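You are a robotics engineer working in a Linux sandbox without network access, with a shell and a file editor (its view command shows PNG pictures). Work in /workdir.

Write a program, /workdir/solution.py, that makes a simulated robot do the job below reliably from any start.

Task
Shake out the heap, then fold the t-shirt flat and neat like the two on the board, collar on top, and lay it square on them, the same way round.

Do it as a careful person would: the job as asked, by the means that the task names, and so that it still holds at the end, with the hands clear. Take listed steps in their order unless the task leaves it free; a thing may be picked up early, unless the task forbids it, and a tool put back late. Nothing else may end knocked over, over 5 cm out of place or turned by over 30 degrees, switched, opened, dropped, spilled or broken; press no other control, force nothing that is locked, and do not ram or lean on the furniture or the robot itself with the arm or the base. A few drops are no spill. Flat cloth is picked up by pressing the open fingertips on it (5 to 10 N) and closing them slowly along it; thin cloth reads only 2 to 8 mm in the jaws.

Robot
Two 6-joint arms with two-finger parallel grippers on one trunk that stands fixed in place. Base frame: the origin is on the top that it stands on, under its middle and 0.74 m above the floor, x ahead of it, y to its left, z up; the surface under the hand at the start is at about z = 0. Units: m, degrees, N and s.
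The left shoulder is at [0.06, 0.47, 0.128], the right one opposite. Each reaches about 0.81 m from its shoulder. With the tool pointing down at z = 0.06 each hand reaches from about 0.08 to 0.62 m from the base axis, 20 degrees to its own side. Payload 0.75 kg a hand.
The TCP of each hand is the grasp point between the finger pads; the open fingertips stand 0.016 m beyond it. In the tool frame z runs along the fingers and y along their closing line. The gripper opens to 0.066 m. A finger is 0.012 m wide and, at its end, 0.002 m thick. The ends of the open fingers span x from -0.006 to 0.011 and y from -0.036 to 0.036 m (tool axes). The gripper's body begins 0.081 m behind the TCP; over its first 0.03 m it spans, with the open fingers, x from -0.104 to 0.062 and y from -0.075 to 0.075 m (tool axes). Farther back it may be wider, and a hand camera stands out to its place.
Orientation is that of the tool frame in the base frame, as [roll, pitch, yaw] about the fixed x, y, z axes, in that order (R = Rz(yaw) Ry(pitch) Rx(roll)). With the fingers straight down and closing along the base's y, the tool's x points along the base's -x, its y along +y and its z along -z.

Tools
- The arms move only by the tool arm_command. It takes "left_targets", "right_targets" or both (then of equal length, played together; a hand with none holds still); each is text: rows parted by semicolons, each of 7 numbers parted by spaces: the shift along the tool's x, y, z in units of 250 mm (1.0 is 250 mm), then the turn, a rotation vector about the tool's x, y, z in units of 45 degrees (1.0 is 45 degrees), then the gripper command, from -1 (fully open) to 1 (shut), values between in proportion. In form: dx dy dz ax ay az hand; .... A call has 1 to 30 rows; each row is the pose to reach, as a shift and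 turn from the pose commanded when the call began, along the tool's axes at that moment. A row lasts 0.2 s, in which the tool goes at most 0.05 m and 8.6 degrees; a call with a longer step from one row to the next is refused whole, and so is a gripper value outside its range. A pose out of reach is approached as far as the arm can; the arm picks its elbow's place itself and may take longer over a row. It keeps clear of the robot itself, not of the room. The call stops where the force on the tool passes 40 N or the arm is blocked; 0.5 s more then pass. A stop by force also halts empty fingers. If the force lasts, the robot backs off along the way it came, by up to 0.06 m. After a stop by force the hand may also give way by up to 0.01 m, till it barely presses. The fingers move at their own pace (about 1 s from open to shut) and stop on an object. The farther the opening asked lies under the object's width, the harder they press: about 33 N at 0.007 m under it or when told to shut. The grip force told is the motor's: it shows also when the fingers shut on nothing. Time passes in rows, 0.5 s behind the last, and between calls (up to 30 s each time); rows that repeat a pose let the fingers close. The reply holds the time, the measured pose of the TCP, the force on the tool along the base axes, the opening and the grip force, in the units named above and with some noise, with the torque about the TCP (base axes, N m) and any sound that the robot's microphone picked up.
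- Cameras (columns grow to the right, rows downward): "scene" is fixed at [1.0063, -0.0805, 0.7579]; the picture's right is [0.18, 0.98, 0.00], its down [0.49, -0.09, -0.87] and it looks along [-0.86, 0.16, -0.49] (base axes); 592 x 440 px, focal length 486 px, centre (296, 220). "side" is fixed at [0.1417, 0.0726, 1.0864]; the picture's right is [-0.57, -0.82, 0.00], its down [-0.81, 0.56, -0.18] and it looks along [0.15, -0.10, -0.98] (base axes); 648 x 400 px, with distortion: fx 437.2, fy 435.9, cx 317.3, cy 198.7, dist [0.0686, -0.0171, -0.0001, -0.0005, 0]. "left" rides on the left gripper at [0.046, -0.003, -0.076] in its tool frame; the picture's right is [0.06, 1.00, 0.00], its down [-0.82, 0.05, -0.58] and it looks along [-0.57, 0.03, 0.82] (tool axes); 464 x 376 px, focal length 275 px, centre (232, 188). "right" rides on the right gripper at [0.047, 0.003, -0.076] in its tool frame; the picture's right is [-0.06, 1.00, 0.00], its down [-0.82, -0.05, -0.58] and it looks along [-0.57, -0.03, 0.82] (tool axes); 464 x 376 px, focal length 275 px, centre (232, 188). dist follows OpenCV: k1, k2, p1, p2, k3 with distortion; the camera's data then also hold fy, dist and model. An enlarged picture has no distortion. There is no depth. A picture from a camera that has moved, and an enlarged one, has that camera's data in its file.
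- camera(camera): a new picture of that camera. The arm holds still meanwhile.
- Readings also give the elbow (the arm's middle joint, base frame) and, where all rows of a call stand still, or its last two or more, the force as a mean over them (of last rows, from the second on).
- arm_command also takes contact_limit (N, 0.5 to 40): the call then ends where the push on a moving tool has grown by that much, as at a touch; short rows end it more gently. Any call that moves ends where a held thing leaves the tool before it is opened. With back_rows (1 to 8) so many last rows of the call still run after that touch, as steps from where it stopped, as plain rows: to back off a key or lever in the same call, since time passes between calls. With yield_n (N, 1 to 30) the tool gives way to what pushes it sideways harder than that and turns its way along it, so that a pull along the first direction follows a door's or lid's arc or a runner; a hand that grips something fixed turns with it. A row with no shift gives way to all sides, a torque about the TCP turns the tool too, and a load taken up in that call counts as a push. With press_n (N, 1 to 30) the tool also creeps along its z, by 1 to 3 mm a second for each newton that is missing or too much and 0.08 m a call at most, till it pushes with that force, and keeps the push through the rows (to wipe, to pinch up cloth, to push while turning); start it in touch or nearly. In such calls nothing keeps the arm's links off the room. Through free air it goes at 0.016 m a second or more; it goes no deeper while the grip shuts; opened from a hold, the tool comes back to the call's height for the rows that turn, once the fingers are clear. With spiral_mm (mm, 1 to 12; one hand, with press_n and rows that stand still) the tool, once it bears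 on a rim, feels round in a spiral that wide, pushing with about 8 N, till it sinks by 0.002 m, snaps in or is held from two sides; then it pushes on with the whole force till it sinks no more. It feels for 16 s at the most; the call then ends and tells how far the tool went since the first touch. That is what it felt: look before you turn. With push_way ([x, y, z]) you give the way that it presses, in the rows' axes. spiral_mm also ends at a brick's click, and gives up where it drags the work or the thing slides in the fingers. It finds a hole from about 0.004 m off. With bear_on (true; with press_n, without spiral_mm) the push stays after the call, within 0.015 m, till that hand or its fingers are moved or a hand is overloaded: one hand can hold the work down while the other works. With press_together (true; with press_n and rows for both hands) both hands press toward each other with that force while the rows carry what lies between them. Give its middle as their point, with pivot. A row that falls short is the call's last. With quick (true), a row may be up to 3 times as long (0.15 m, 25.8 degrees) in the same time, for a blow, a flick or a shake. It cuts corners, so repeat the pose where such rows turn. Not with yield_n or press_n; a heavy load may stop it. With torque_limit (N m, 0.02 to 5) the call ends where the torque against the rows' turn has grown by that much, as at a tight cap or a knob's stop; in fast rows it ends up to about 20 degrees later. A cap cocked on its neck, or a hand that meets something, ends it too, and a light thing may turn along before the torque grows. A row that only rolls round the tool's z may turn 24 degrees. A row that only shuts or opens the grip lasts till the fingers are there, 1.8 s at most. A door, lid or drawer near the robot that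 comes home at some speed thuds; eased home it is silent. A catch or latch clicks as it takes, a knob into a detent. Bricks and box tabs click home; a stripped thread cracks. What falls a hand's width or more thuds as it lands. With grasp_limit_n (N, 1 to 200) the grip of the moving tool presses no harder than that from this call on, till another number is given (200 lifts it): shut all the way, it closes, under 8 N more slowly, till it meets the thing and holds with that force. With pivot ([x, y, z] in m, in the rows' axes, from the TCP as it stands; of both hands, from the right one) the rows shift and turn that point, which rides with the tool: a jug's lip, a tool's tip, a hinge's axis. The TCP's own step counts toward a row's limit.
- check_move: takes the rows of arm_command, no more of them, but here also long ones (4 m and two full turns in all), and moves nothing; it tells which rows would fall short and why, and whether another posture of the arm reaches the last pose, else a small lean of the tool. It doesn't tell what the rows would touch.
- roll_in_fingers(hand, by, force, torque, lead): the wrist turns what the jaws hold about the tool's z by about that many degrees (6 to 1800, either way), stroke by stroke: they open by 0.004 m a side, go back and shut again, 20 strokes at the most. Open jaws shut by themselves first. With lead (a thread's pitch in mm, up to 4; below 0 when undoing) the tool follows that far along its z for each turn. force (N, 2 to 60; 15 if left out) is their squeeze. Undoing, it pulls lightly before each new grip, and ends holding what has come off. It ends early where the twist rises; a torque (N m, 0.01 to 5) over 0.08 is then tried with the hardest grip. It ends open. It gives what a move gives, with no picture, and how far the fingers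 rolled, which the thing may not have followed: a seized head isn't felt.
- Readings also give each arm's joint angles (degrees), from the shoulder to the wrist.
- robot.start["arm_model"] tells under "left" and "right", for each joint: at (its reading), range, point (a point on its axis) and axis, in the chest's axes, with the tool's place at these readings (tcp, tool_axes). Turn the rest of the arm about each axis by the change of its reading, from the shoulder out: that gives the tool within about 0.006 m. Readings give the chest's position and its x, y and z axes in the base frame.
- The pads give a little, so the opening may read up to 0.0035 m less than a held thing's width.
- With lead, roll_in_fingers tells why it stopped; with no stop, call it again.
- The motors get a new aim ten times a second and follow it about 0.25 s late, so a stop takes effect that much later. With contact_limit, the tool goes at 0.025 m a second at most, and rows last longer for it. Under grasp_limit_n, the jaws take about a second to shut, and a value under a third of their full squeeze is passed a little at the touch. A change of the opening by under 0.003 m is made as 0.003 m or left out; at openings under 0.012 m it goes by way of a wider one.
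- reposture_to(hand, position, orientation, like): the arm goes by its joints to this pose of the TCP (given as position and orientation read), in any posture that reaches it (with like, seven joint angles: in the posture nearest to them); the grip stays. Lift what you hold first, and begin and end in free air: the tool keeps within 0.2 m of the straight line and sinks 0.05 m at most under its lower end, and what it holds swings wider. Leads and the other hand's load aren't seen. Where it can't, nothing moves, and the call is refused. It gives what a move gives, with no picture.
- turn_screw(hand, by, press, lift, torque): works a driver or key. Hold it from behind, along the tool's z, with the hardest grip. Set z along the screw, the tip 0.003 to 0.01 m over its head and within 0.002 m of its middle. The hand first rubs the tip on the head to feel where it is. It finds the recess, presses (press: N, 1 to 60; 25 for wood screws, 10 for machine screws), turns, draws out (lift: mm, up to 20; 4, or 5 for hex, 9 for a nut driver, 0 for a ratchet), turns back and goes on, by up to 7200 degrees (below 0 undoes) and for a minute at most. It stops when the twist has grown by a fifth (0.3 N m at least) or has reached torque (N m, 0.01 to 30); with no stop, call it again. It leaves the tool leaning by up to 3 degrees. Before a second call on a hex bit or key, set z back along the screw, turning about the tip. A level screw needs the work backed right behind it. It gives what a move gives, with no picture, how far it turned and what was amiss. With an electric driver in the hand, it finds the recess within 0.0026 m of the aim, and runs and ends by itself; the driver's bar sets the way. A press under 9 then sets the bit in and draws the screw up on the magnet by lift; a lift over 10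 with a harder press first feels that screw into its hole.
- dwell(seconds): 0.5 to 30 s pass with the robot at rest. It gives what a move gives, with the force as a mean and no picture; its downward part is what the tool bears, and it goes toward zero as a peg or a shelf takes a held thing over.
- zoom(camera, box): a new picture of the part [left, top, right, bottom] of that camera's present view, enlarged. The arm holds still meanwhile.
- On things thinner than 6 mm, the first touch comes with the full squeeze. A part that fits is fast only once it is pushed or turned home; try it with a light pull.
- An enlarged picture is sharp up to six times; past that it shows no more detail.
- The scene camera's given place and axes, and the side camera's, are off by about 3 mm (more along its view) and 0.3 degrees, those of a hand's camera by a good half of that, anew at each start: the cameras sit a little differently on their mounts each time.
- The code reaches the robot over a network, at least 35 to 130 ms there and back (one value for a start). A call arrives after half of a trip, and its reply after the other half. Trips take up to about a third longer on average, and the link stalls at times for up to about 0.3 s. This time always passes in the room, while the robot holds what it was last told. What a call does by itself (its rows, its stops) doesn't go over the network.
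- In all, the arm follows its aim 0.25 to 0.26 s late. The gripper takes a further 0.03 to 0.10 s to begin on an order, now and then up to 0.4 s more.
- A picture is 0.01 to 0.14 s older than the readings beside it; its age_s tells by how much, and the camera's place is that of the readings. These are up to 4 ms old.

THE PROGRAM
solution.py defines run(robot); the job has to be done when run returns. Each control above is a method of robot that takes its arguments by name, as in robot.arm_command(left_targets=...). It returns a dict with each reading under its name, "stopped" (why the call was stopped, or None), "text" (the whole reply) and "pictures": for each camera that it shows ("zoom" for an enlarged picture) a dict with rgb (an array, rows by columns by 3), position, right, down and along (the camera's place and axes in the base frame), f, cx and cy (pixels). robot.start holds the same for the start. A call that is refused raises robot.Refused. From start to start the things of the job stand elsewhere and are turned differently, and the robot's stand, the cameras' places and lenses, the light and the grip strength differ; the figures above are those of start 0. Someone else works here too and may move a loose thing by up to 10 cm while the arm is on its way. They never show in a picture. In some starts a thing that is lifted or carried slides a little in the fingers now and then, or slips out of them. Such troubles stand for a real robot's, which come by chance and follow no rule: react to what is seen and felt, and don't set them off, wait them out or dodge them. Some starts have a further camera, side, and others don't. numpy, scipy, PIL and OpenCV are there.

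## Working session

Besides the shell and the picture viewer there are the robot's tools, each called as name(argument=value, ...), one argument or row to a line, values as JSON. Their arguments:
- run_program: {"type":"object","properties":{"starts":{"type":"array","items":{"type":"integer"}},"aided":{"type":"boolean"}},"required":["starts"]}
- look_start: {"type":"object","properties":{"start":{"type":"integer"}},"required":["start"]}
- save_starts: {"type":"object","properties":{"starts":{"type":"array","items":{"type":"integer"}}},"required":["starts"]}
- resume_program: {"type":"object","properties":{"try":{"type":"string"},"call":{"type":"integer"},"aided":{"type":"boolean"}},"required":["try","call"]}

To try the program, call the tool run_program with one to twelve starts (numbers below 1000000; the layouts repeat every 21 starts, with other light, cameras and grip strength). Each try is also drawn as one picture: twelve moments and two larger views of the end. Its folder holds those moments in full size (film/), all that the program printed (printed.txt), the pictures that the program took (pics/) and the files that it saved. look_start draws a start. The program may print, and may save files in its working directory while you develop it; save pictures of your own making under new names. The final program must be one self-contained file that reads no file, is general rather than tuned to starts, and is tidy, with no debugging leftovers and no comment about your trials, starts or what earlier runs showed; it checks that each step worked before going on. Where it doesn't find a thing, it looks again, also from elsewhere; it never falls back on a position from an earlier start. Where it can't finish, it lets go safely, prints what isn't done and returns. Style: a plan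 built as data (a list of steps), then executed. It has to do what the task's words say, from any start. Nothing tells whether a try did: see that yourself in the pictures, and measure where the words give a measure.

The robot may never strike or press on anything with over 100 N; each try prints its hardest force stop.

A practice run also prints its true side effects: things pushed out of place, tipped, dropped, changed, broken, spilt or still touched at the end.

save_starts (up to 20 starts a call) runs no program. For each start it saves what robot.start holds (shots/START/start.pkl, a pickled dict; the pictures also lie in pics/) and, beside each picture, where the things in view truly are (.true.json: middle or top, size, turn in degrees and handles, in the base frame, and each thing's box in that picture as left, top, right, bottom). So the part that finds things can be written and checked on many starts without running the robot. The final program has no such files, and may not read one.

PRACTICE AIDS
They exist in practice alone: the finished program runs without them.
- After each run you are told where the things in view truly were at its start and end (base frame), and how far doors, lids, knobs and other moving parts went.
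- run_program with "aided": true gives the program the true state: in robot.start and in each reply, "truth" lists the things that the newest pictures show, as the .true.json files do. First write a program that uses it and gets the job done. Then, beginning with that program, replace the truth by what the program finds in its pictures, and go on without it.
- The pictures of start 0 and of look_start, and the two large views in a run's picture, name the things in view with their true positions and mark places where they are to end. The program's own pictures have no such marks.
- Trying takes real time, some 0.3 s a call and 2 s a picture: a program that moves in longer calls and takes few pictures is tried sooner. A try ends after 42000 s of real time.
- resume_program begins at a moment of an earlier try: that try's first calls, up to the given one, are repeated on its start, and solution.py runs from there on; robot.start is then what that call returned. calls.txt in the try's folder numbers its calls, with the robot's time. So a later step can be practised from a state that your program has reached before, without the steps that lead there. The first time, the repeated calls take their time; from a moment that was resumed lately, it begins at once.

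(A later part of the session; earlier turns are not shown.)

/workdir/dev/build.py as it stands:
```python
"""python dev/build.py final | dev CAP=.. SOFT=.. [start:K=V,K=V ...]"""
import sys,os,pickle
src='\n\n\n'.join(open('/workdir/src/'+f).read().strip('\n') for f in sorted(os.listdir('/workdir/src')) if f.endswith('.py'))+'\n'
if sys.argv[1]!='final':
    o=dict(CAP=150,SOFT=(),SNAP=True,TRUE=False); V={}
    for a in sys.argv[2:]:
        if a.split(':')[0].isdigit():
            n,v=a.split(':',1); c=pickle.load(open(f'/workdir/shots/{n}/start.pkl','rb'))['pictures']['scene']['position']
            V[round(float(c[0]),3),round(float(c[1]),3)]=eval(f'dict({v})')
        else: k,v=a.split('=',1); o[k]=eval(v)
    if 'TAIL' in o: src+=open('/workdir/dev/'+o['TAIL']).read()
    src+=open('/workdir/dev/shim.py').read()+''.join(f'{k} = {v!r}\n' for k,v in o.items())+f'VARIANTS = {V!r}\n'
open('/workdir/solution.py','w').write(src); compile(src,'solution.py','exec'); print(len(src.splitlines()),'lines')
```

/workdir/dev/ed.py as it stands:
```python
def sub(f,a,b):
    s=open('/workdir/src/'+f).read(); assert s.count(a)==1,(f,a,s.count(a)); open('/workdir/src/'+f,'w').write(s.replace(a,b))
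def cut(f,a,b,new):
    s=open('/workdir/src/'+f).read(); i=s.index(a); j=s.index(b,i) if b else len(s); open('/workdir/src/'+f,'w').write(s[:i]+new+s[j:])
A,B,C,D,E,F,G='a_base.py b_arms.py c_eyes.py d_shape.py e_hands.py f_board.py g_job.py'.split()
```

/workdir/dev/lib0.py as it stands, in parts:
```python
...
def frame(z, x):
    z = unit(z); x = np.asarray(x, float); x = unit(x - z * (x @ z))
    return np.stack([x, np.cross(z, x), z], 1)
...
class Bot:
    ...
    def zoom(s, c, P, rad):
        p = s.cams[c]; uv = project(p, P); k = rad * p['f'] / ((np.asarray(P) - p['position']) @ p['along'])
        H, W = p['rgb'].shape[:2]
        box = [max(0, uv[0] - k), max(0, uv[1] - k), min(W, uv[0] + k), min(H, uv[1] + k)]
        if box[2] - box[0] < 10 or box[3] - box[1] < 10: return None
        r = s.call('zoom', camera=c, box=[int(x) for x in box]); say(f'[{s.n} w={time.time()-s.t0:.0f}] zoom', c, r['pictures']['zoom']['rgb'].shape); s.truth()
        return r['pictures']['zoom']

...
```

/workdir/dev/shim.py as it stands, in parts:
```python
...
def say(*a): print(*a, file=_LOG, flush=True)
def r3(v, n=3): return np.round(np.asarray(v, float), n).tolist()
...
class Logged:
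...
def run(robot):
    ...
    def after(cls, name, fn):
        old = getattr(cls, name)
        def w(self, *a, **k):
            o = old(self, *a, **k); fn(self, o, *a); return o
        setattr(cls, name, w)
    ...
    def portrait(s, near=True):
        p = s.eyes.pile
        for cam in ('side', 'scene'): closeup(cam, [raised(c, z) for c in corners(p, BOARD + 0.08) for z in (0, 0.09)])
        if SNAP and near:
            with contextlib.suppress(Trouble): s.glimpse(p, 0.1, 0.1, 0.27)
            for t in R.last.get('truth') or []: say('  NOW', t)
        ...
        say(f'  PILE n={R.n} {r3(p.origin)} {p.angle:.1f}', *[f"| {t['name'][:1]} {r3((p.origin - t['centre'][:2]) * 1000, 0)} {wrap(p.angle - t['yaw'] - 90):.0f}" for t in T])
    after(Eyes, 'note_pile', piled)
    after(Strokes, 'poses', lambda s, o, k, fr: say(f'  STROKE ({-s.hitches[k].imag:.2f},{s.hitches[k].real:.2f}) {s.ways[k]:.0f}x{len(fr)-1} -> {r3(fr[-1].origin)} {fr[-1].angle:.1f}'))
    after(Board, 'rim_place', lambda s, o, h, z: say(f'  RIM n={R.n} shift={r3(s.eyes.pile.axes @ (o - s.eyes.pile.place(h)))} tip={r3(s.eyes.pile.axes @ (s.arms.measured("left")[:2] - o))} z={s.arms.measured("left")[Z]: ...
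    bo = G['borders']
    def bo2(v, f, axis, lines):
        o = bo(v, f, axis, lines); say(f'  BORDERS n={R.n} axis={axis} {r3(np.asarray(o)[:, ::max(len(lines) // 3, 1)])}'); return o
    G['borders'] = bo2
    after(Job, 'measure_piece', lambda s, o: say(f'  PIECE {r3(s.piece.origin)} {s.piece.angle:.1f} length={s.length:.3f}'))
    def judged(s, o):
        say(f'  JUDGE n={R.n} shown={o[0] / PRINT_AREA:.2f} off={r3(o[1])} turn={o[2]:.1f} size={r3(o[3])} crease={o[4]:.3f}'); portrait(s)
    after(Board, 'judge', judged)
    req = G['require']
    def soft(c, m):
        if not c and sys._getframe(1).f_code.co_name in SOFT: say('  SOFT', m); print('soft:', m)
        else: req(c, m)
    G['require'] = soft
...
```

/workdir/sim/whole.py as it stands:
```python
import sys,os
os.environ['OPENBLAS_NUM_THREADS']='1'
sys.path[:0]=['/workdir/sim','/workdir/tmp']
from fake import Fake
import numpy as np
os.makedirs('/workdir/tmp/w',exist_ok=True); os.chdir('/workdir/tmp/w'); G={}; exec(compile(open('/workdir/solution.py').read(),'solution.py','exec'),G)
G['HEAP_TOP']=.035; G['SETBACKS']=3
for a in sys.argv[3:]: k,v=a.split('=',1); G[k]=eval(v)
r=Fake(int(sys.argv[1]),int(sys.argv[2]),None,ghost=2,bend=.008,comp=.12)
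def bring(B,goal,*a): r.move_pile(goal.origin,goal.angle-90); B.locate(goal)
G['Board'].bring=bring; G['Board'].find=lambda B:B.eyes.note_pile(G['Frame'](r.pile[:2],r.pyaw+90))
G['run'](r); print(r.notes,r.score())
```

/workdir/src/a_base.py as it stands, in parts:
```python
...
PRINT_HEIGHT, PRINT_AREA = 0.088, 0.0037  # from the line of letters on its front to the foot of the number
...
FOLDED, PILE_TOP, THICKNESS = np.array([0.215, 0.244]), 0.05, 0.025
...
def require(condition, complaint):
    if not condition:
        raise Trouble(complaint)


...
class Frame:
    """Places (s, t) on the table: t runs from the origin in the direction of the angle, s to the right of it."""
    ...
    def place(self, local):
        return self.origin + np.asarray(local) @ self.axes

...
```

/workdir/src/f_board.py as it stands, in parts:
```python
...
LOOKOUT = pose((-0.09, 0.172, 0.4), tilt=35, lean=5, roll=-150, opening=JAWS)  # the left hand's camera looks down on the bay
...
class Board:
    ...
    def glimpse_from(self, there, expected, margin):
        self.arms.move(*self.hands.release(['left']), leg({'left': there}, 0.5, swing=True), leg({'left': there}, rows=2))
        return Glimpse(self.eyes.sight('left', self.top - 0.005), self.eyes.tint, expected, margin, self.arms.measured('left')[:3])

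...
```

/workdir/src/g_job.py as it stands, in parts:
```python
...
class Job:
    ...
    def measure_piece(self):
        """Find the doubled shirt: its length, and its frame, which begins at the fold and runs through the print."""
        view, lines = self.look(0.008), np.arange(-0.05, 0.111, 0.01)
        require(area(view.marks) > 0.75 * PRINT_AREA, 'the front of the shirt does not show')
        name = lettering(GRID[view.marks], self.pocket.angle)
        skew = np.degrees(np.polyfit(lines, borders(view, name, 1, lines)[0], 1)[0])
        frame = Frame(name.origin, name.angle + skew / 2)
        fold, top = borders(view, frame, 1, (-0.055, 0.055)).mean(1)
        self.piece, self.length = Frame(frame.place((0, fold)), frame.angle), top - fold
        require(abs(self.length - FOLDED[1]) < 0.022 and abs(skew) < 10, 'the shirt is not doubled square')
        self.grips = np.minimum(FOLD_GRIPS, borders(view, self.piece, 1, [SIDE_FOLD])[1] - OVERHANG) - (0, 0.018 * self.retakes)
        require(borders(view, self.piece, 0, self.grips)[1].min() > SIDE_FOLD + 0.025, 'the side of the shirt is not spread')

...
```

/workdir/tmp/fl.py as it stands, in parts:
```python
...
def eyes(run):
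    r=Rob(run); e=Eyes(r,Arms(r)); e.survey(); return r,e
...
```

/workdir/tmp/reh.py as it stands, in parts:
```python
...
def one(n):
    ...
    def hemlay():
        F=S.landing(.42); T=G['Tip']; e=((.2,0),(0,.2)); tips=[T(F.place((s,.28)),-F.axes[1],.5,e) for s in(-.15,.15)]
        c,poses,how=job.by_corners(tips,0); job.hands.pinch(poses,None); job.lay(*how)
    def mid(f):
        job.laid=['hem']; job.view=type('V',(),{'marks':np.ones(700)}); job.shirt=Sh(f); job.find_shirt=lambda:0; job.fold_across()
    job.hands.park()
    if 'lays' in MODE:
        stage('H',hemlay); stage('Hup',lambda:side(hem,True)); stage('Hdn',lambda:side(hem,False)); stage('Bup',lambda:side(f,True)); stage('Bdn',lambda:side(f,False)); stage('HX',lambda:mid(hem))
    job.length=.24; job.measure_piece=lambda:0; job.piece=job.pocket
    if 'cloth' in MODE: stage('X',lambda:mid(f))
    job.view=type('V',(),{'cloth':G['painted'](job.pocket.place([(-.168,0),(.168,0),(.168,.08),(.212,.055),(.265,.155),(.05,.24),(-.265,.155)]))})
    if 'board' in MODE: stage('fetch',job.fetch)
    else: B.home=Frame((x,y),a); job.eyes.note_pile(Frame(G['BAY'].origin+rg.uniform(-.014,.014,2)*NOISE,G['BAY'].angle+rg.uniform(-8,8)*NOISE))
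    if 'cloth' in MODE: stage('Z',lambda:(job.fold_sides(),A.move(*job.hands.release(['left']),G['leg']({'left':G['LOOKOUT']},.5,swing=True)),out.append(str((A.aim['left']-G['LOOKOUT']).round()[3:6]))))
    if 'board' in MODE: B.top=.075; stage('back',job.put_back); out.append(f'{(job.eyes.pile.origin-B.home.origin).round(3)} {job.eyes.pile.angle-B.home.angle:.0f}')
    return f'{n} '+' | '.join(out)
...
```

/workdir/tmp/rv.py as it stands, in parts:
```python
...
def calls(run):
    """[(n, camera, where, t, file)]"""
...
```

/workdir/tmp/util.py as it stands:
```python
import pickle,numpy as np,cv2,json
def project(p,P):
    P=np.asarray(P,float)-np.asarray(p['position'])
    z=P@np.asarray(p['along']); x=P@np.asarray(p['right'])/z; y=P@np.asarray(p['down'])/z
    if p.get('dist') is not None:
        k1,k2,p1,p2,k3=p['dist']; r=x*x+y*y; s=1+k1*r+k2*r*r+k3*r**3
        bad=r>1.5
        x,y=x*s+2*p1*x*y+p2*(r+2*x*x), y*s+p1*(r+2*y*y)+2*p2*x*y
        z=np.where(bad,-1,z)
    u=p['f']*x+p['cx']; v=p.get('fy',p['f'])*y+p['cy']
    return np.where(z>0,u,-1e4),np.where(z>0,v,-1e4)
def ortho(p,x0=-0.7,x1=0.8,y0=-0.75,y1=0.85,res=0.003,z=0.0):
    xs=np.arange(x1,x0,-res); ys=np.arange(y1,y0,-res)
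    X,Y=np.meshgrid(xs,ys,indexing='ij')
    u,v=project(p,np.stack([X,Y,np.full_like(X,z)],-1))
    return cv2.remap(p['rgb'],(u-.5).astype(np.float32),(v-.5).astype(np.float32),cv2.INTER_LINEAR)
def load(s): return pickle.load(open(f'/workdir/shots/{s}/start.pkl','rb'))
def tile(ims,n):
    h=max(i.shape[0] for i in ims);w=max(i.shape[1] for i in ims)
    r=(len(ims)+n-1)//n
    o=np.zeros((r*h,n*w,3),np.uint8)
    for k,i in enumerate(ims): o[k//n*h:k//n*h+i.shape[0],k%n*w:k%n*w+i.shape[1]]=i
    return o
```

```bash
cd /workdir; cat > tmp/e2.py <<'EOF'
from ed import *
sub(G,"self.piece, self.length = Frame(frame.place((0, fold)), frame.angle), top - fold\n        require(abs(self.length - FOLDED[1])","self.piece = Frame(frame.place((0, fold)), frame.angle)\n        require(abs(top - fold - FOLDED[1])")
s=open('/workdir/dev/shim.py').read()
s=s.replace("length={s.length:.3f}","length={s.grips[1]:.3f}")
s=s.replace("""    def judged(s, o):
        say(f'  JUDGE n={R.n} shown={o[0] / PRINT_AREA:.2f} off={r3(o[1])} turn={o[2]:.1f} size={r3(o[3])} crease={o[4]:.3f}'); portrait(s)
""","""    def nearer():
        with contextlib.suppress(R.Refused): R.zoom(camera='left', box=[110, 70, 370, 330])
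    def judged(s, o):
        say(f'  JUDGE n={R.n} shown={o[0] / PRINT_AREA:.2f} off={r3(o[1])} turn={o[2]:.1f} size={r3(o[3])} crease={o[4]:.3f}'); nearer(); portrait(s)
    def fetched(s, o):
        s.board.glimpse_from(LOOKOUT, s.eyes.pile, 0.11); say(f'  BEFORE n={R.n}', *[t for t in R.last.get('truth') or [] if 'folded' in t['name']]); nearer()
    after(Job, 'fetch', fetched)
""")
open('/workdir/dev/shim.py','w').write(s)
s=open('/workdir/tmp/reh.py').read()
s=s.replace("job.length=.24;","job.grips=np.array([.022,float(os.environ.get('GRIP',.19))]);")
open('/workdir/tmp/reh.py','w').write(s)
EOF
PYTHONPATH=dev python tmp/e2.py; python dev/build.py dev CAP=75 "SOFT=('inspect',)"; time MODE="cloth" python tmp/reh.py | cut -c1-200
```

```text
1702 lines
0 X 25 | [0. 0. 0.] | Z 1
1 X 24 | [0. 0. 0.] | Z -1r:[park, move][0.08 0.09 0.17][ 6  0 79]
2 X 25 | [0. 0. 0.] | Z 7
3 X 24 | [0. 0. 0.] | Z 1
4 X 11 | [0. 0. 0.] | Z -0l:[pat, move][-0.07  0.1   0.13][ 17  -2 -28]
5 X 9 | [0. 0. 0.] | Z -0l:[pat, move][-0.07  0.11  0.12][  9  -2 -12]
6 X 25 | [0. 0. 0.] | Z -1l:[pat, move][-0.08  0.11  0.12][  9  -2 -13]
7 X 20 | [0. 0. 0.] | Z 1
8 X 16 | [0. 0. 0.] | Z 9
9 X 19 | [0. 0. 0.] | Z 1
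10 X 7 | [0. 0. 0.] | Z 6
11 X 7 | [0. 0. 0.] | Z 1
12 X 18 | [0. 0. 0.] | Z -2r:[pinch, move][0.37 0.03 0.04][ 4 18 78]
13 X 9 | [0. 0. 0.] | Z 0
14 X 25 | [0. 0. 0.] | Z 2
15 X 26 | [0. 0. 0.] | Z 1
16 X 21 | [0. 0. 0.] | Z -1l:[pat, move][-0.08  0.1   0.12][ 17  -5 -17]
17 X -1r:[park, move][0.16 0.04 0.17][-3 18  6] | [0. 0. 0.] | Z 3
18 X 3 | [0. 0. 0.] | Z 0
19 X 13 | [0. 0. 0.] | Z 6
20 X -0r:[pinch, move][0.11 0.04 0.15][-6 -6 44] | [0. 0. 0.] | Z 2
real	0m28.223s
user	0m52.413s
sys	0m0.640s
```

```bash
cd /workdir; python sim/whole.py 2 1 "SOFT=('measure_piece','inspect')" 2>&1 | tail -5 | cut -c1-200; python dev/build.py dev CAP=75 "SOFT=('inspect',)"
```

```text
soft: the shirt does not lie square
190 s: put the board back
Done.
t=212 calls=177 wall=1 min
[(13.4, 'JOINT JUMP left [-66.  11.  84.  -7.  73.  24.] [-66.  42.  38.  -8.  84.  27.]'), (58.9, 'JOINT JUMP right [ 44.  26.  48.   2.  14. -56.] [  40.   26.   50.   49.   19. -101.]'), (59.1, 'JO
1702 lines
```

run_program(
  starts=[126,127,129,130,131,132,136,138,140,143,144,145],
  aided=true,
)

```text
start 126: the program ran to its end; ended at 362 s after 245 calls; force stops 0; side effects: none; picture: runs/027_start126/film.png
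truly, at the start (base frame, m): junior t-shirt middle [-0.008, -0.164, 0.035], its own corners (two of the hem, then the upper outer ends) [[-0.068, -0.217, 0.002], [-0.027, -0.151, 0.001], [0.073, -0.221, 0.001], [-0.102, -0.155, 0.003]], the middle of its top edge [0.094, -0.136, 0.002], 17% lying open; shirt tub middle [0.428, -0.277, 0.045], turned 36.0 degrees
truly, at the end (base frame, m): junior t-shirt middle [-0.274, 0.133, 0.064], its own corners (two of the hem, then the upper outer ends) [[-0.165, 0.109, 0.055], [-0.138, 0.094, 0.052], [-0.256, 0.099, 0.074], [-0.288, 0.11, 0.051]], the middle of its top edge [-0.177, 0.223, 0.041], 26% lying open; shirt tub middle [0.428, -0.277, 0.045], turned 36.0 degrees
variant {}
0 s: look the table over
1 s: make room
1 s: shake out the heap
39 s: spread the shirt
157 s: fold the shirt across
173 s: check the cross fold
176 s: fetch the board
229 s: fold the sides under on the pile
269 s: check the shirt on the pile
soft: the shirt is creased
275 s: put the board back
Done.
t=362 calls=245 wall=53 min

start 127: the program ran to its end; ended at 428 s after 266 calls; force stops 0; side effects: none; picture: runs/027_start127/film.png
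truly, at the start (base frame, m): junior t-shirt middle [0.027, -0.199, 0.035], its own corners (two of the hem, then the upper outer ends) [[-0.033, -0.253, 0.002], [0.008, -0.186, 0.001], [0.109, -0.256, 0.001], [-0.067, -0.19, 0.003]], the middle of its top edge [0.13, -0.172, 0.002], 17% lying open; shirt tub middle [0.446, -0.274, 0.045], turned 38.0 degrees
truly, at the end (base frame, m): junior t-shirt middle [0.339, 0.111, 0.004], its own corners (two of the hem, then the upper outer ends) [[0.435, 0.207, -0.061], [0.419, -0.062, 0.002], [0.272, -0.026, 0.007], [0.398, 0.287, -0.073]], the middle of its top edge [0.451, 0.056, 0.007], 48% lying open; shirt tub middle [0.446, -0.274, 0.045], turned 38.0 degrees
variant {}
0 s: look the table over
1 s: make room
1 s: shake out the heap
32 s: spread the shirt
138 s: fold the shirt across
155 s: check the cross fold
t=158 n=90 Could not check the cross fold: the shirt is not doubled square.
158 s: shake out the heap
187 s: spread the shirt
222 s: fold the shirt across
239 s: check the cross fold
t=242 n=146 Could not check the cross fold: the shirt is not doubled square.
242 s: shake out the heap
271 s: spread the shirt
308 s: fold the shirt across
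328 s: check the cross fold
t=332 n=201 Could not check the cross fold: the shirt is not doubled square.
332 s: shake out the heap
361 s: spread the shirt
403 s: fold the shirt across
424 s: check the cross fold
t=427 n=263 Could not check the cross fold: the shirt is not doubled square.
Not done: check the cross fold, fetch the board, fold the sides under on the pile, check the shirt on the pile, put the board back.
t=427 calls=266 wall=72 min

start 129: the program ran to its end; ended at 365 s after 248 calls; force stops 0; side effects: none; picture: runs/027_start129/film.png
truly, at the start (base frame, m): junior t-shirt middle [0.027, -0.199, 0.035], its own corners (two of the hem, then the upper outer ends) [[-0.033, -0.253, 0.002], [0.008, -0.186, 0.001], [0.109, -0.256, 0.001], [-0.067, -0.19, 0.003]], the middle of its top edge [0.13, -0.172, 0.002], 17% lying open; shirt tub middle [0.436, -0.32, 0.045], turned 59.0 degrees
truly, at the end (base frame, m): junior t-shirt middle [-0.218, 0.155, 0.062], its own corners (two of the hem, then the upper outer ends) [[-0.141, 0.175, 0.055], [-0.132, 0.148, 0.059], [-0.228, 0.19, 0.06], [-0.137, 0.139, 0.051]], the middle of its top edge [-0.112, 0.22, 0.051], 27% lying open; shirt tub middle [0.436, -0.32, 0.045], turned 59.0 degrees
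variant {}
0 s: look the table over
1 s: make room
1 s: shake out the heap
33 s: spread the shirt
148 s: fold the shirt across
169 s: check the cross fold
172 s: fetch the board
237 s: fold the sides under on the pile
281 s: check the shirt on the pile
286 s: put the board back
Done.
t=365 calls=248 wall=58 min

start 130: the program ran to its end; ended at 302 s after 236 calls; force stops 0; side effects: none; picture: runs/027_start130/film.png
truly, at the start (base frame, m): junior t-shirt middle [-0.041, -0.155, 0.035], its own corners (two of the hem, then the upper outer ends) [[0.019, -0.101, 0.002], [-0.022, -0.167, 0.001], [-0.123, -0.097, 0.001], [0.053, -0.164, 0.003]], the middle of its top edge [-0.144, -0.182, 0.002], 17% lying open; shirt tub middle [0.355, -0.306, 0.045], turned 42.0 degrees
truly, at the end (base frame, m): junior t-shirt middle [-0.041, -0.155, 0.035], its own corners (two of the hem, then the upper outer ends) [[0.019, -0.101, 0.002], [-0.022, -0.167, 0.001], [-0.123, -0.097, 0.001], [0.053, -0.164, 0.003]], the middle of its top edge [-0.144, -0.182, 0.002], 17% lying open; shirt tub middle [0.355, -0.306, 0.045], turned 42.0 degrees
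variant {}
0 s: look the table over
1 s: make room
1 s: shake out the heap
t=12 n=11 Could not shake out the heap: the cloth slipped out.
12 s: shake out the heap
t=26 n=22 Could not shake out the heap: the cloth slipped out.
26 s: shake out the heap
t=40 n=33 Could not shake out the heap: the cloth slipped out.
40 s: shake out the heap
t=54 n=44 Could not shake out the heap: the cloth slipped out.
54 s: shake out the heap
t=69 n=55 Could not shake out the heap: the cloth slipped out.
69 s: shake out the heap
t=83 n=66 Could not shake out the heap: the cloth slipped out.
83 s: shake out the heap
t=97 n=77 Could not shake out the heap: the cloth slipped out.
97 s: shake out the heap
t=112 n=88 Could not shake out the heap: the cloth slipped out.
112 s: shake out the heap
t=126 n=99 Could not shake out the heap: the cloth slipped out.
126 s: shake out the heap
t=140 n=110 Could not shake out the heap: the cloth slipped out.
140 s: shake out the heap
t=155 n=121 Could not shake out the heap: the cloth slipped out.
155 s: shake out the heap
t=169 n=132 Could not shake out the heap: the cloth slipped out.
169 s: shake out the heap
t=183 n=143 Could not shake out the heap: the cloth slipped out.
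183 s: shake out the heap
t=197 n=154 Could not shake out the heap: the cloth slipped out.
197 s: shake out the heap
t=211 n=165 Could not shake out the heap: the cloth slipped out.
211 s: shake out the heap
t=226 n=176 Could not shake out the heap: the cloth slipped out.
226 s: shake out the heap
t=240 n=187 Could not shake out the heap: the cloth slipped out.
240 s: shake out the heap
t=254 n=198 Could not shake out the heap: the cloth slipped out.
254 s: shake out the heap
t=268 n=209 Could not shake out the heap: the cloth slipped out.
268 s: shake out the heap
t=283 n=220 Could not shake out the heap: the cloth slipped out.
283 s: shake out the heap
t=297 n=231 Could not shake out the heap: the cloth slipped out.
Not done: shake out the heap, spread the shirt, fold the shirt across, check the cross fold, fetch the board, fold the sides under on the pile, check the shirt on the pile, put the board back.
t=302 calls=236 wall=5 min

start 131: the program ran to its end; ended at 364 s after 233 calls; force stops 0; side effects: none; picture: runs/027_start131/film.png
truly, at the start (base frame, m): junior t-shirt middle [-0.041, -0.155, 0.035], its own corners (two of the hem, then the upper outer ends) [[0.019, -0.101, 0.002], [-0.022, -0.167, 0.001], [-0.123, -0.097, 0.001], [0.053, -0.164, 0.003]], the middle of its top edge [-0.144, -0.182, 0.002], 17% lying open; shirt tub middle [0.37, -0.245, 0.045], turned 48.0 degrees
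truly, at the end (base frame, m): junior t-shirt middle [-0.325, 0.19, 0.062], its own corners (two of the hem, then the upper outer ends) [[-0.264, 0.248, 0.055], [-0.206, 0.224, 0.052], [-0.329, 0.226, 0.063], [-0.292, 0.185, 0.057]], the middle of its top edge [-0.232, 0.276, 0.052], 28% lying open; shirt tub middle [0.371, -0.245, 0.045], turned 48.0 degrees
variant {}
0 s: look the table over
1 s: make room
1 s: shake out the heap
22 s: spread the shirt
135 s: fold the shirt across
155 s: check the cross fold
159 s: fetch the board
244 s: fold the sides under on the pile
289 s: check the shirt on the pile
295 s: put the board back
Done.
t=364 calls=233 wall=46 min

start 132: the program ran to its end; ended at 299 s after 200 calls; force stops 0; side effects: none; picture: runs/027_start132/film.png
truly, at the start (base frame, m): junior t-shirt middle [-0.006, -0.19, 0.035], its own corners (two of the hem, then the upper outer ends) [[0.054, -0.136, 0.002], [0.013, -0.203, 0.001], [-0.087, -0.133, 0.001], [0.088, -0.199, 0.003]], the middle of its top edge [-0.108, -0.217, 0.002], 17% lying open; shirt tub middle [0.391, -0.333, 0.045], turned 49.0 degrees
truly, at the end (base frame, m): junior t-shirt middle [-0.233, 0.157, 0.061], its own corners (two of the hem, then the upper outer ends) [[-0.126, 0.197, 0.052], [-0.113, 0.166, 0.056], [-0.275, 0.178, 0.07], [-0.205, 0.164, 0.051]], the middle of its top edge [-0.124, 0.19, 0.062], 30% lying open; shirt tub middle [0.391, -0.333, 0.045], turned 49.0 degrees
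variant {}
0 s: look the table over
1 s: make room
1 s: shake out the heap
34 s: spread the shirt
119 s: fold the shirt across
134 s: check the cross fold
137 s: fetch the board
194 s: fold the sides under on the pile
239 s: check the shirt on the pile
245 s: put the board back
Done.
t=299 calls=200 wall=44 min

start 136: the program ran to its end; ended at 418 s after 216 calls; force stops 0; side effects: none; picture: runs/027_start136/film.png
truly, at the start (base frame, m): junior t-shirt middle [-0.041, -0.155, 0.035], its own corners (two of the hem, then the upper outer ends) [[0.019, -0.101, 0.002], [-0.022, -0.167, 0.001], [-0.123, -0.097, 0.001], [0.053, -0.164, 0.003]], the middle of its top edge [-0.144, -0.182, 0.002], 17% lying open; shirt tub middle [0.382, -0.238, 0.045], turned 52.0 degrees
truly, at the end (base frame, m): junior t-shirt middle [0.184, 0.059, 0.006], its own corners (two of the hem, then the upper outer ends) [[0.443, -0.01, 0.002], [0.297, 0.308, 0.006], [-0.025, 0.237, 0.015], [0.254, -0.177, 0.001]], the middle of its top edge [0.201, 0.094, 0.006], 68% lying open; shirt tub middle [0.382, -0.238, 0.045], turned 52.0 degrees
variant {}
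0 s: look the table over
1 s: make room
1 s: shake out the heap
21 s: spread the shirt
t=319 n=160 Could not spread the shirt: the shirt does not come to lie flat.
319 s: shake out the heap
350 s: spread the shirt
t=414 n=212 Could not spread the shirt: it takes too long.
Not done: spread the shirt, fold the shirt across, check the cross fold, fetch the board, fold the sides under on the pile, check the shirt on the pile, put the board back.
t=417 calls=216 wall=71 min

start 138: the program ran to its end; ended at 411 s after 225 calls; force stops 0; side effects: none; picture: runs/027_start138/film.png
truly, at the start (base frame, m): junior t-shirt middle [-0.041, -0.155, 0.035], its own corners (two of the hem, then the upper outer ends) [[0.019, -0.101, 0.002], [-0.022, -0.167, 0.001], [-0.123, -0.097, 0.001], [0.053, -0.164, 0.003]], the middle of its top edge [-0.144, -0.182, 0.002], 17% lying open; shirt tub middle [0.362, -0.221, 0.045], turned 54.0 degrees
truly, at the end (base frame, m): junior t-shirt middle [0.215, 0.139, 0.007], its own corners (two of the hem, then the upper outer ends) [[0.355, -0.009, 0.03], [0.131, -0.109, 0.005], [-0.022, 0.171, 0.016], [0.44, 0.239, -0.034]], the middle of its top edge [0.188, 0.327, 0.002], 77% lying open; shirt tub middle [0.362, -0.221, 0.045], turned 54.0 degrees
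variant {}
0 s: look the table over
1 s: make room
1 s: shake out the heap
t=9 n=10 Could not shake out the heap: a pinch caught no cloth.
9 s: shake out the heap
47 s: spread the shirt
t=104 n=61 Could not spread the shirt: a move fell short.
104 s: shake out the heap
128 s: spread the shirt
t=328 n=176 Could not spread the shirt: a move was stopped: stopped in row 10 (left hand): the arm was blocked (arm near the robot's body); the commanded pose is now the measured one.
328 s: shake out the heap
360 s: spread the shirt
t=408 n=221 Could not spread the shirt: it takes too long.
Not done: spread the shirt, fold the shirt across, check the cross fold, fetch the board, fold the sides under on the pile, check the shirt on the pile, put the board back.
t=411 calls=225 wall=72 min

start 140: the program ran to its end; ended at 355 s after 234 calls; force stops 0; side effects: none; picture: runs/027_start140/film.png
truly, at the start (base frame, m): junior t-shirt middle [0.027, -0.199, 0.035], its own corners (two of the hem, then the upper outer ends) [[-0.033, -0.253, 0.002], [0.008, -0.186, 0.001], [0.109, -0.256, 0.001], [-0.067, -0.19, 0.003]], the middle of its top edge [0.13, -0.172, 0.002], 17% lying open; shirt tub middle [0.495, -0.285, 0.045], turned 54.0 degrees
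truly, at the end (base frame, m): junior t-shirt middle [-0.254, 0.137, 0.062], its own corners (two of the hem, then the upper outer ends) [[-0.192, 0.204, 0.052], [-0.148, 0.185, 0.052], [-0.282, 0.152, 0.074], [-0.203, 0.17, 0.051]], the middle of its top edge [-0.183, 0.218, 0.072], 28% lying open; shirt tub middle [0.495, -0.285, 0.045], turned 54.0 degrees
variant {}
0 s: look the table over
1 s: make room
1 s: shake out the heap
39 s: spread the shirt
96 s: fold the shirt across
114 s: check the cross fold
118 s: fetch the board
185 s: fold the sides under on the pile
226 s: check the shirt on the pile
232 s: put the board back
Done.
t=355 calls=234 wall=52 min

start 143: the program ran to its end; ended at 465 s after 248 calls; force stops 0; side effects: shirt board was pushed out of place; picture: runs/027_start143/film.png
truly, at the start (base frame, m): junior t-shirt middle [-0.041, -0.155, 0.035], its own corners (two of the hem, then the upper outer ends) [[0.019, -0.101, 0.002], [-0.022, -0.167, 0.001], [-0.123, -0.097, 0.001], [0.053, -0.164, 0.003]], the middle of its top edge [-0.144, -0.182, 0.002], 17% lying open; shirt tub middle [0.364, -0.245, 0.045], turned 47.0 degrees
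truly, at the end (base frame, m): junior t-shirt middle [0.003, 0.176, 0.063], its own corners (two of the hem, then the upper outer ends) [[0.115, 0.189, 0.052], [0.1, 0.124, 0.055], [-0.004, 0.195, 0.073], [0.028, 0.148, 0.054]], the middle of its top edge [0.116, 0.146, 0.065], 27% lying open; folded junior t-shirt middle [0.009, 0.179, 0.04], turned -91.0 degrees; folded junior t-shirt middle [0.005, 0.182, 0.019], turned -92.0 degrees; shirt board middle [0.007, 0.181, 0.005], turned -91.0 degrees; shirt tub middle [0.364, -0.245, 0.045], turned 47.0 degrees
variant {}
0 s: look the table over
1 s: make room
1 s: shake out the heap
22 s: spread the shirt
316 s: fold the shirt across
336 s: check the cross fold
339 s: fetch the board
421 s: fold the sides under on the pile
465 s: check the shirt on the pile
TIME UP
t=465 calls=248 wall=75 min

start 144: the program ran to its end; ended at 489 s after 293 calls; force stops 0; side effects: none; picture: runs/027_start144/film.png
truly, at the start (base frame, m): junior t-shirt middle [-0.041, -0.155, 0.035], its own corners (two of the hem, then the upper outer ends) [[0.019, -0.101, 0.002], [-0.022, -0.167, 0.001], [-0.123, -0.097, 0.001], [0.053, -0.164, 0.003]], the middle of its top edge [-0.144, -0.182, 0.002], 17% lying open; shirt tub middle [0.341, -0.228, 0.045], turned 42.0 degrees
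truly, at the end (base frame, m): junior t-shirt middle [-0.273, 0.226, 0.062], its own corners (two of the hem, then the upper outer ends) [[-0.192, 0.296, 0.052], [-0.186, 0.266, 0.052], [-0.265, 0.262, 0.066], [-0.243, 0.205, 0.051]], the middle of its top edge [-0.182, 0.304, 0.06], 28% lying open; shirt tub middle [0.341, -0.228, 0.045], turned 42.0 degrees
variant {}
0 s: look the table over
1 s: make room
1 s: shake out the heap
35 s: spread the shirt
265 s: fold the shirt across
280 s: check the cross fold
284 s: fetch the board
353 s: fold the sides under on the pile
399 s: check the shirt on the pile
404 s: put the board back
Done.
t=489 calls=293 wall=66 min

start 145: the program ran to its end; ended at 438 s after 281 calls; force stops 0; side effects: none; picture: runs/027_start145/film.png
truly, at the start (base frame, m): junior t-shirt middle [-0.041, -0.155, 0.035], its own corners (two of the hem, then the upper outer ends) [[0.019, -0.101, 0.002], [-0.022, -0.167, 0.001], [-0.123, -0.097, 0.001], [0.053, -0.164, 0.003]], the middle of its top edge [-0.144, -0.182, 0.002], 17% lying open; shirt tub middle [0.34, -0.235, 0.045], turned 37.0 degrees
truly, at the end (base frame, m): junior t-shirt middle [-0.33, 0.183, 0.063], its own corners (two of the hem, then the upper outer ends) [[-0.278, 0.261, 0.056], [-0.278, 0.191, 0.066], [-0.355, 0.207, 0.063], [-0.257, 0.196, 0.052]], the middle of its top edge [-0.211, 0.238, 0.033], 27% lying open; shirt tub middle [0.34, -0.235, 0.045], turned 37.0 degrees
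variant {}
0 s: look the table over
1 s: make room
1 s: shake out the heap
34 s: spread the shirt
178 s: fold the shirt across
199 s: check the cross fold
202 s: fetch the board
272 s: fold the sides under on the pile
319 s: check the shirt on the pile
325 s: put the board back
Done.
t=438 calls=281 wall=62 min
```

```bash
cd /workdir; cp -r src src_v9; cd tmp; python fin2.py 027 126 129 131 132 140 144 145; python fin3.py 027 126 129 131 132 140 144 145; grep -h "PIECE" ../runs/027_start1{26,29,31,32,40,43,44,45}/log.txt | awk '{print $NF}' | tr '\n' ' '
```

```text
126 171 (-62, 134) (122, 108) (-60, -94) (103, -98) neck (-7, 132) top 0.097 hem (94, 92, 55) (122, 108, 54) | shown=.93 off=[-.012, .008] turn=5.0 size=[.239, .245] crease=.052
129 178 (-101, 118) (110, 94) (-85, -115) (91, -120) neck (2, 117) top 0.082 hem (25, 69, 55) (53, 63, 59) | shown=1.07 off=[-.015, .005] turn=.5 size=[.22, .257] crease=.018
131 176 (-95, 100) (114, 81) (-91, -118) (95, -130) neck (6, 109) top 0.083 hem (3, 67, 55) (61, 90, 52) | shown=.98 off=[-.001, -.002] turn=.0 size=[.221, .252] crease=.015
132 149 (-96, 118) (83, 120) (-100, -117) (109, -131) neck (9, 91) top 0.081 hem (2, 94, 52) (38, 95, 58) | shown=.99 off=[.011, -.016] turn=-5.5 size=[.221, .253] crease=.017
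140 139 (-69, 133) (99, 121) (-79, -112) (96, -123) neck (4, 100) top 0.085 hem (7, 85, 52) (52, 101, 52) | shown=1.08 off=[-.01, .001] turn=-5.5 size=[.221, .251] crease=.018
144 222 (-74, 124) (105, 104) (-91, -112) (94, -125) neck (-2, 106) top 0.083 hem (-1, 94, 52) (26, 80, 52) | shown=1.02 off=[-.004, .001] turn=3.5 size=[.219, .247] crease=.017
145 192 (-94, 130) (109, 122) (-71, -108) (86, -121) neck (37, 128) top 0.096 hem (-24, 91, 56) (32, 47, 66) | shown=1.01 off=[.009, .028] turn=-.5 size=[.214, .254] crease=.028
length=0.178 length=0.177 length=0.184 length=0.184 length=0.185 length=0.185 length=0.190 length=0.190 length=0.190 length=0.190 length=0.190 length=0.190 length=0.181 length=0.181 length=0.190 length=0.190 
```

View /workdir/tmp/o.png

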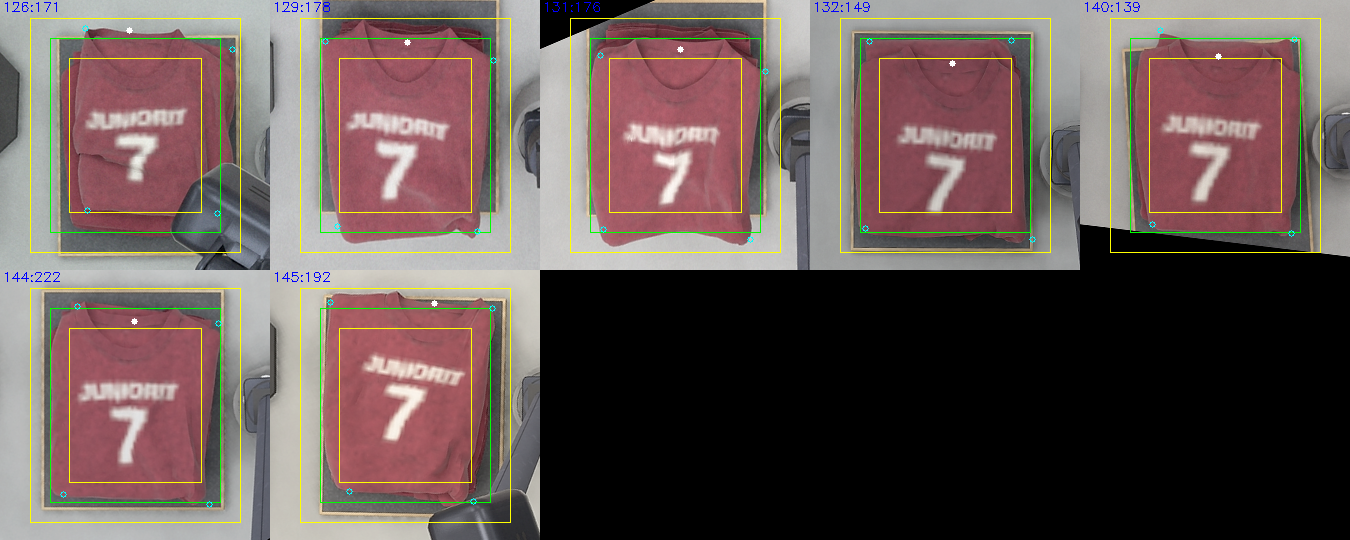

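```bash
cd /workdir; grep -v "START\|TEXT left j\|TEXT right j" runs/027_start130/log.txt | head -48 | cut -c1-210; cd tmp; sed -n 1,12p v.py | cut -c1-250
```

```text
variant {}
== look the table over t=0 n=0
[1 t=1.0 w=1 cpu=0.01] arm_command search/park/play left_targets=2 right_targets=2 quick=True
     l p=[0.3142, 0.5205, 0.2973] o=[-180.0, 0.4, -168.7] F=[4.2, 1.1, 2.5] op=0.0659 gf=0.2 q=[-11, -18, 0, 95, 0, 102, 0]
     r p=[0.2714, -0.4798, 0.2979] o=[179.7, 0.1, 177.1] F=[3.3, 0.3, 3.4] op=0.0659 gf=0.0 q=[-3, -26, 0, 102, 0, 104, 0]
     TRUTH {"own_corners": [[0.019, -0.101, 0.002], [-0.022, -0.167, 0.001], [-0.123, -0.097, 0.001], [0.053, -0.164, 0.003]], "neck": [-0.144, -0.182, 0.002], "top_z": 0.126, "lies_open": 0.17}
     l aim=[0.31, 0.52, 0.28] [0.0, 0.0, 0.0] got=[0.314, 0.521, 0.281] [0.0, -0.0, -0.0]
     r aim=[0.27, -0.48, 0.28] [0.0, 0.0, 0.0] got=[0.271, -0.48, 0.282] [0.0, -0.0, 0.0]
[2 t=1.0 w=2 cpu=0.00] camera search/survey/sight camera=side
[3 t=1.0 w=3 cpu=0.06] camera search/survey/sight camera=scene
     TRUTH {"own_corners": [[0.019, -0.101, 0.002], [-0.022, -0.167, 0.001], [-0.123, -0.097, 0.001], [0.053, -0.164, 0.003]], "neck": [-0.144, -0.182, 0.002], "top_z": 0.126, "lies_open": 0.17}
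  SITES [0.14, 0.043] 12 [0.23, 0.113] -48 [0.245, 0.158] -23
== make room t=1 n=3
== shake out the heap t=1 n=3
[4 t=1.0 w=7 cpu=0.85] camera search/look/sight camera=side
[5 t=1.0 w=8 cpu=0.05] camera search/look/sight camera=scene
     TRUTH {"own_corners": [[0.019, -0.101, 0.002], [-0.022, -0.167, 0.001], [-0.123, -0.097, 0.001], [0.053, -0.164, 0.003]], "neck": [-0.144, -0.182, 0.002], "top_z": 0.126, "lies_open": 0.17}
  CHOICE pick_up [(0.0, 'plan:right,o'), (0.0, 'plan:right,o'), (0.1, 'plan:right,o'), (0.7, 'plan:right,o')] []
[6 t=4.8 w=10 cpu=0.14] arm_command pinch/pinch/play right_targets=8 quick=True
     r p=[0.0136, -0.2979, 0.2057] o=[-169.8, -24.6, -26.6] F=[-1.6, -0.1, 2.6] op=0.036 gf=0.0 q=[128, -25, 0, 123, -20, 100, -29]
     TRUTH {"own_corners": [[0.019, -0.101, 0.002], [-0.022, -0.167, 0.001], [-0.123, -0.097, 0.001], [0.053, -0.164, 0.003]], "neck": [-0.144, -0.182, 0.002], "top_z": 0.126, "lies_open": 0.17}
     r aim=[0.017, -0.299, 0.19] [-8.0, 25.0, -51.0] got=[0.021, -0.298, 0.191] [-8.0, 25.0, -51.0]
[7 t=6.2 w=12 cpu=0.00] arm_command pinch/pinch/play right_targets=4 quick=True
     r p=[-0.0378, -0.3205, 0.0519] o=[179.8, -37.0, 15.5] F=[-0.5, 1.3, 1.9] op=0.036 gf=0.1 q=[151, -4, 0, 141, -26, 73, -30]
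     TRUTH {"own_corners": [[0.019, -0.101, 0.002], [-0.022, -0.167, 0.001], [-0.123, -0.097, 0.001], [0.053, -0.164, 0.003]], "neck": [-0.144, -0.182, 0.002], "top_z": 0.126, "lies_open": 0.17}
     r aim=[-0.032, -0.319, 0.039] [-11.0, 34.0, -71.0] got=[-0.029, -0.318, 0.039] [-11.0, 36.0, -72.0]
[8 t=6.2 w=13 cpu=0.00] camera has_moved/look/sight camera=side
[9 t=6.2 w=14 cpu=0.06] camera has_moved/look/sight camera=scene
     TRUTH {"own_corners": [[0.019, -0.101, 0.002], [-0.022, -0.167, 0.001], [-0.123, -0.097, 0.001], [0.053, -0.164, 0.003]], "neck": [-0.144, -0.182, 0.002], "top_z": 0.126, "lies_open": 0.17}
[10 t=7.5 w=15 cpu=0.09] arm_command pinch/pinch/play right_targets=7 press_n=7
     r p=[-0.038, -0.3205, 0.0467] o=[179.9, -36.9, 15.6] F=[-1.2, 0.3, 4.3] op=0.036 gf=0.0 q=[151, -3, 0, 141, -26, 72, -29]
     TEXT right hand out of reach, approached as far as the arm can: row 1 (row 1: the arm would meet the robot's body; short by 0.012 m and 0.0 degrees) | right joints allow a turn about the tool's z of: [0.0,
     TRUTH {"own_corners": [[0.019, -0.101, 0.002], [-0.022, -0.167, 0.001], [-0.123, -0.097, 0.001], [0.053, -0.164, 0.003]], "neck": [-0.144, -0.182, 0.002], "top_z": 0.126, "lies_open": 0.17}
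     r aim=[-0.035, -0.32, 0.01] [-11.0, 34.0, -71.0] got=[-0.029, -0.318, 0.034] [-11.0, 35.0, -72.0]
[11 t=11.7 w=19 cpu=0.18] arm_command trail/hoist/play right_targets=17 quick=True
     r p=[0.357, 0.0018, 0.5901] o=[-76.3, -43.2, -41.6] F=[-3.9, -4.7, -6.0] op=0.0 gf=22.6 q=[58, 7, 0, 56, 0, 17, -134]
     TRUTH {"own_corners": [[0.019, -0.101, 0.002], [-0.022, -0.167, 0.001], [-0.123, -0.097, 0.001], [0.053, -0.164, 0.003]], "neck": [-0.144, -0.182, 0.002], "top_z": 0.126, "lies_open": 0.17}
     r aim=[0.363, 0.006, 0.61] [102.0, 0.0, -135.0] got=[0.365, 0.015, 0.593] [100.0, -0.0, -134.0]
  TROUBLE the cloth slipped out shake_out:1273/trail:1263/w:1603/hoist:796/check:704
[12 t=11.7 w=21 cpu=0.00] camera _run_module_as_main/_run_code/snap camera=scene
     TRUTH {"own_corners": [[0.019, -0.101, 0.002], [-0.022, -0.167, 0.001], [-0.123, -0.097, 0.001], [0.053, -0.164, 0.003]], "neck": [-0.144, -0.182, 0.002], "top_z": 0.126, "lies_open": 0.17}
== shake out the heap t=12 n=12
[13 t=15.1 w=24 cpu=0.02] arm_command search/park/play left_targets=9 right_targets=9 quick=True
     l p=[0.312, 0.5203, 0.2958] o=[-179.9, 0.1, -168.7] F=[2.2, -0.6, 0.7] op=0.0659 gf=0.0 q=[-11, -18, 0, 96, 0, 102, 0]
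     r p=[0.2634, -0.47, 0.3727] o=[-167.1, 20.1, -145.2] F=[0.9, -0.6, 3.6] op=0.0659 gf=0.1 q=[-1, -37, 0, 97, 1, 97, -33]
     TRUTH {"own_corners": [[0.019, -0.101, 0.002], [-0.022, -0.167, 0.001], [-0.123, -0.097, 0.001], [0.053, -0.164, 0.003]], "neck": [-0.144, -0.182, 0.002], "top_z": 0.126, "lies_open": 0.17}
     l aim=[0.31, 0.52, 0.28] [0.0, 0.0, 0.0] got=[0.312, 0.52, 0.28] [0.0, 0.0, -0.0]
     r aim=[0.27, -0.469, 0.356] [24.0, 0.0, -31.0] got=[0.27, -0.47, 0.358] [24.0, -0.0, -32.0]
"""v.py 016/28:lo-hi[,n..] ... [cams=side,zside] [px= n= w= c= z=]  : pictures of a run (myNNN files); side/zside as top views"""
import sys,glob,os,re,json
from util import *
def pic(f):
    d=json.load(open(f[:-4]+'.json')); d['rgb']=cv2.imread(f)[...,::-1].copy(); return d
def calls(run):
    W={}
    for l in open(f'/workdir/runs/{run}/log.txt'):
        m=re.match(r'\[(\d+) t=([\d.]+) .*?\] (?:camera|zoom) (\S*) ',l)
        if m: W[int(m[1])]=(m[3],float(m[2]))
    out=[]
    for f in sorted(glob.glob(f'/workdir/runs/{run}/my*.png')):
```

```bash
cd /workdir; grep "==\|LAY\|BORDERS\|MIDDLE\|SITES\|TROUBLE" runs/027_start127/log.txt | cut -c1-200 | awk '/fold the shirt across/{f=1} f' | head -60; cd tmp; python - <<'EOF'
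from zl import *
C=calls('027_start127'); print([(c[0],c[1]) for c in C if c[1][0]=='z'])
EOF
```

```text
== fold the shirt across t=138 n=76
  BORDERS n=78 axis=1 [[-0.207, -0.229], [0.179, 0.206]]
  BORDERS n=78 axis=0 [[-0.199, -0.2, -0.201], [0.155, 0.154, 0.153]]
== check the cross fold t=155 n=87
  BORDERS n=90 axis=1 [[-0.152, -0.133, -0.129, -0.12], [0.11, 0.116, 0.122, 0.121]]
  BORDERS n=90 axis=1 [[-0.146, -0.131], [0.112, 0.117]]
  TROUBLE the shirt is not doubled square w:1603/w:1603/measure_piece:1429/soft:1679/require:60
== shake out the heap t=158 n=91
== spread the shirt t=187 n=110
  MIDDLE the shirt does not lie open and face up
  LAY n=115 t=195 blind (0.43, 0.39)
  MIDDLE the shirt does not lie open and face up
  LAY n=124 t=211 hem (0.297, 0.46, 1)
  BORDERS n=132 axis=1 [[-0.206, -0.227], [0.175, 0.206]]
  BORDERS n=132 axis=0 [[-0.198, -0.199, -0.203], [0.158, 0.156, 0.153]]
== fold the shirt across t=222 n=132
  BORDERS n=134 axis=1 [[-0.206, -0.227], [0.176, 0.206]]
  BORDERS n=134 axis=0 [[-0.199, -0.2, -0.203], [0.158, 0.155, 0.153]]
== check the cross fold t=239 n=143
  BORDERS n=146 axis=1 [[-0.148, -0.129, -0.126, -0.117], [0.113, 0.114, 0.122, 0.128]]
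  BORDERS n=146 axis=1 [[-0.142, -0.128], [0.111, 0.117]]
  TROUBLE the shirt is not doubled square w:1603/w:1603/measure_piece:1429/soft:1679/require:60
== shake out the heap t=242 n=147
== spread the shirt t=271 n=166
  MIDDLE the shirt does not lie open and face up
  LAY n=170 t=281 blind (0.43, 0.39)
  MIDDLE the shirt does not lie open and face up
  LAY n=179 t=297 hem (0.297, 0.46, 1)
  BORDERS n=187 axis=1 [[-0.21, -0.229], [0.166, 0.21]]
  BORDERS n=187 axis=0 [[-0.197, -0.2, -0.201], [0.158, 0.156, 0.154]]
== fold the shirt across t=308 n=187
  BORDERS n=189 axis=1 [[-0.21, -0.229], [0.166, 0.21]]
  BORDERS n=189 axis=0 [[-0.197, -0.2, -0.201], [0.158, 0.156, 0.154]]
== check the cross fold t=328 n=198
  BORDERS n=201 axis=1 [[-0.159, -0.137, -0.131, -0.125], [0.113, 0.101, 0.11, 0.119]]
  BORDERS n=201 axis=1 [[-0.153, -0.136], [0.111, 0.102]]
  TROUBLE the shirt is not doubled square w:1603/w:1603/measure_piece:1429/soft:1679/require:60
== shake out the heap t=332 n=202
== spread the shirt t=361 n=221
  MIDDLE the shirt does not lie open and face up
  LAY n=226 t=368 blind (np.float64(0.42), 0.49)
  MIDDLE the shirt does not lie open and face up
  MIDDLE the shirt does not lie open and face up
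  LAY n=241 t=392 hem (0.297, 0.46, 1)
  BORDERS n=249 axis=1 [[-0.207, -0.231], [0.174, 0.202]]
  BORDERS n=249 axis=0 [[-0.188, -0.189, -0.19], [0.16, 0.159, 0.158]]
== fold the shirt across t=403 n=249
  BORDERS n=251 axis=1 [[-0.207, -0.231], [0.174, 0.202]]
  BORDERS n=251 axis=0 [[-0.188, -0.189, -0.19], [0.16, 0.159, 0.158]]
== check the cross fold t=424 n=260
  BORDERS n=263 axis=1 [[-0.151, -0.134, -0.127, -0.123], [0.109, 0.105, 0.112, 0.119]]
  BORDERS n=263 axis=1 [[-0.146, -0.131], [0.112, 0.108]]
  TROUBLE the shirt is not doubled square w:1603/w:1603/measure_piece:1429/soft:1679/require:60
[(84, 'zscene'), (87, 'zscene'), (140, 'zscene'), (143, 'zscene'), (195, 'zscene'), (198, 'zscene'), (257, 'zscene'), (260, 'zscene')]
```

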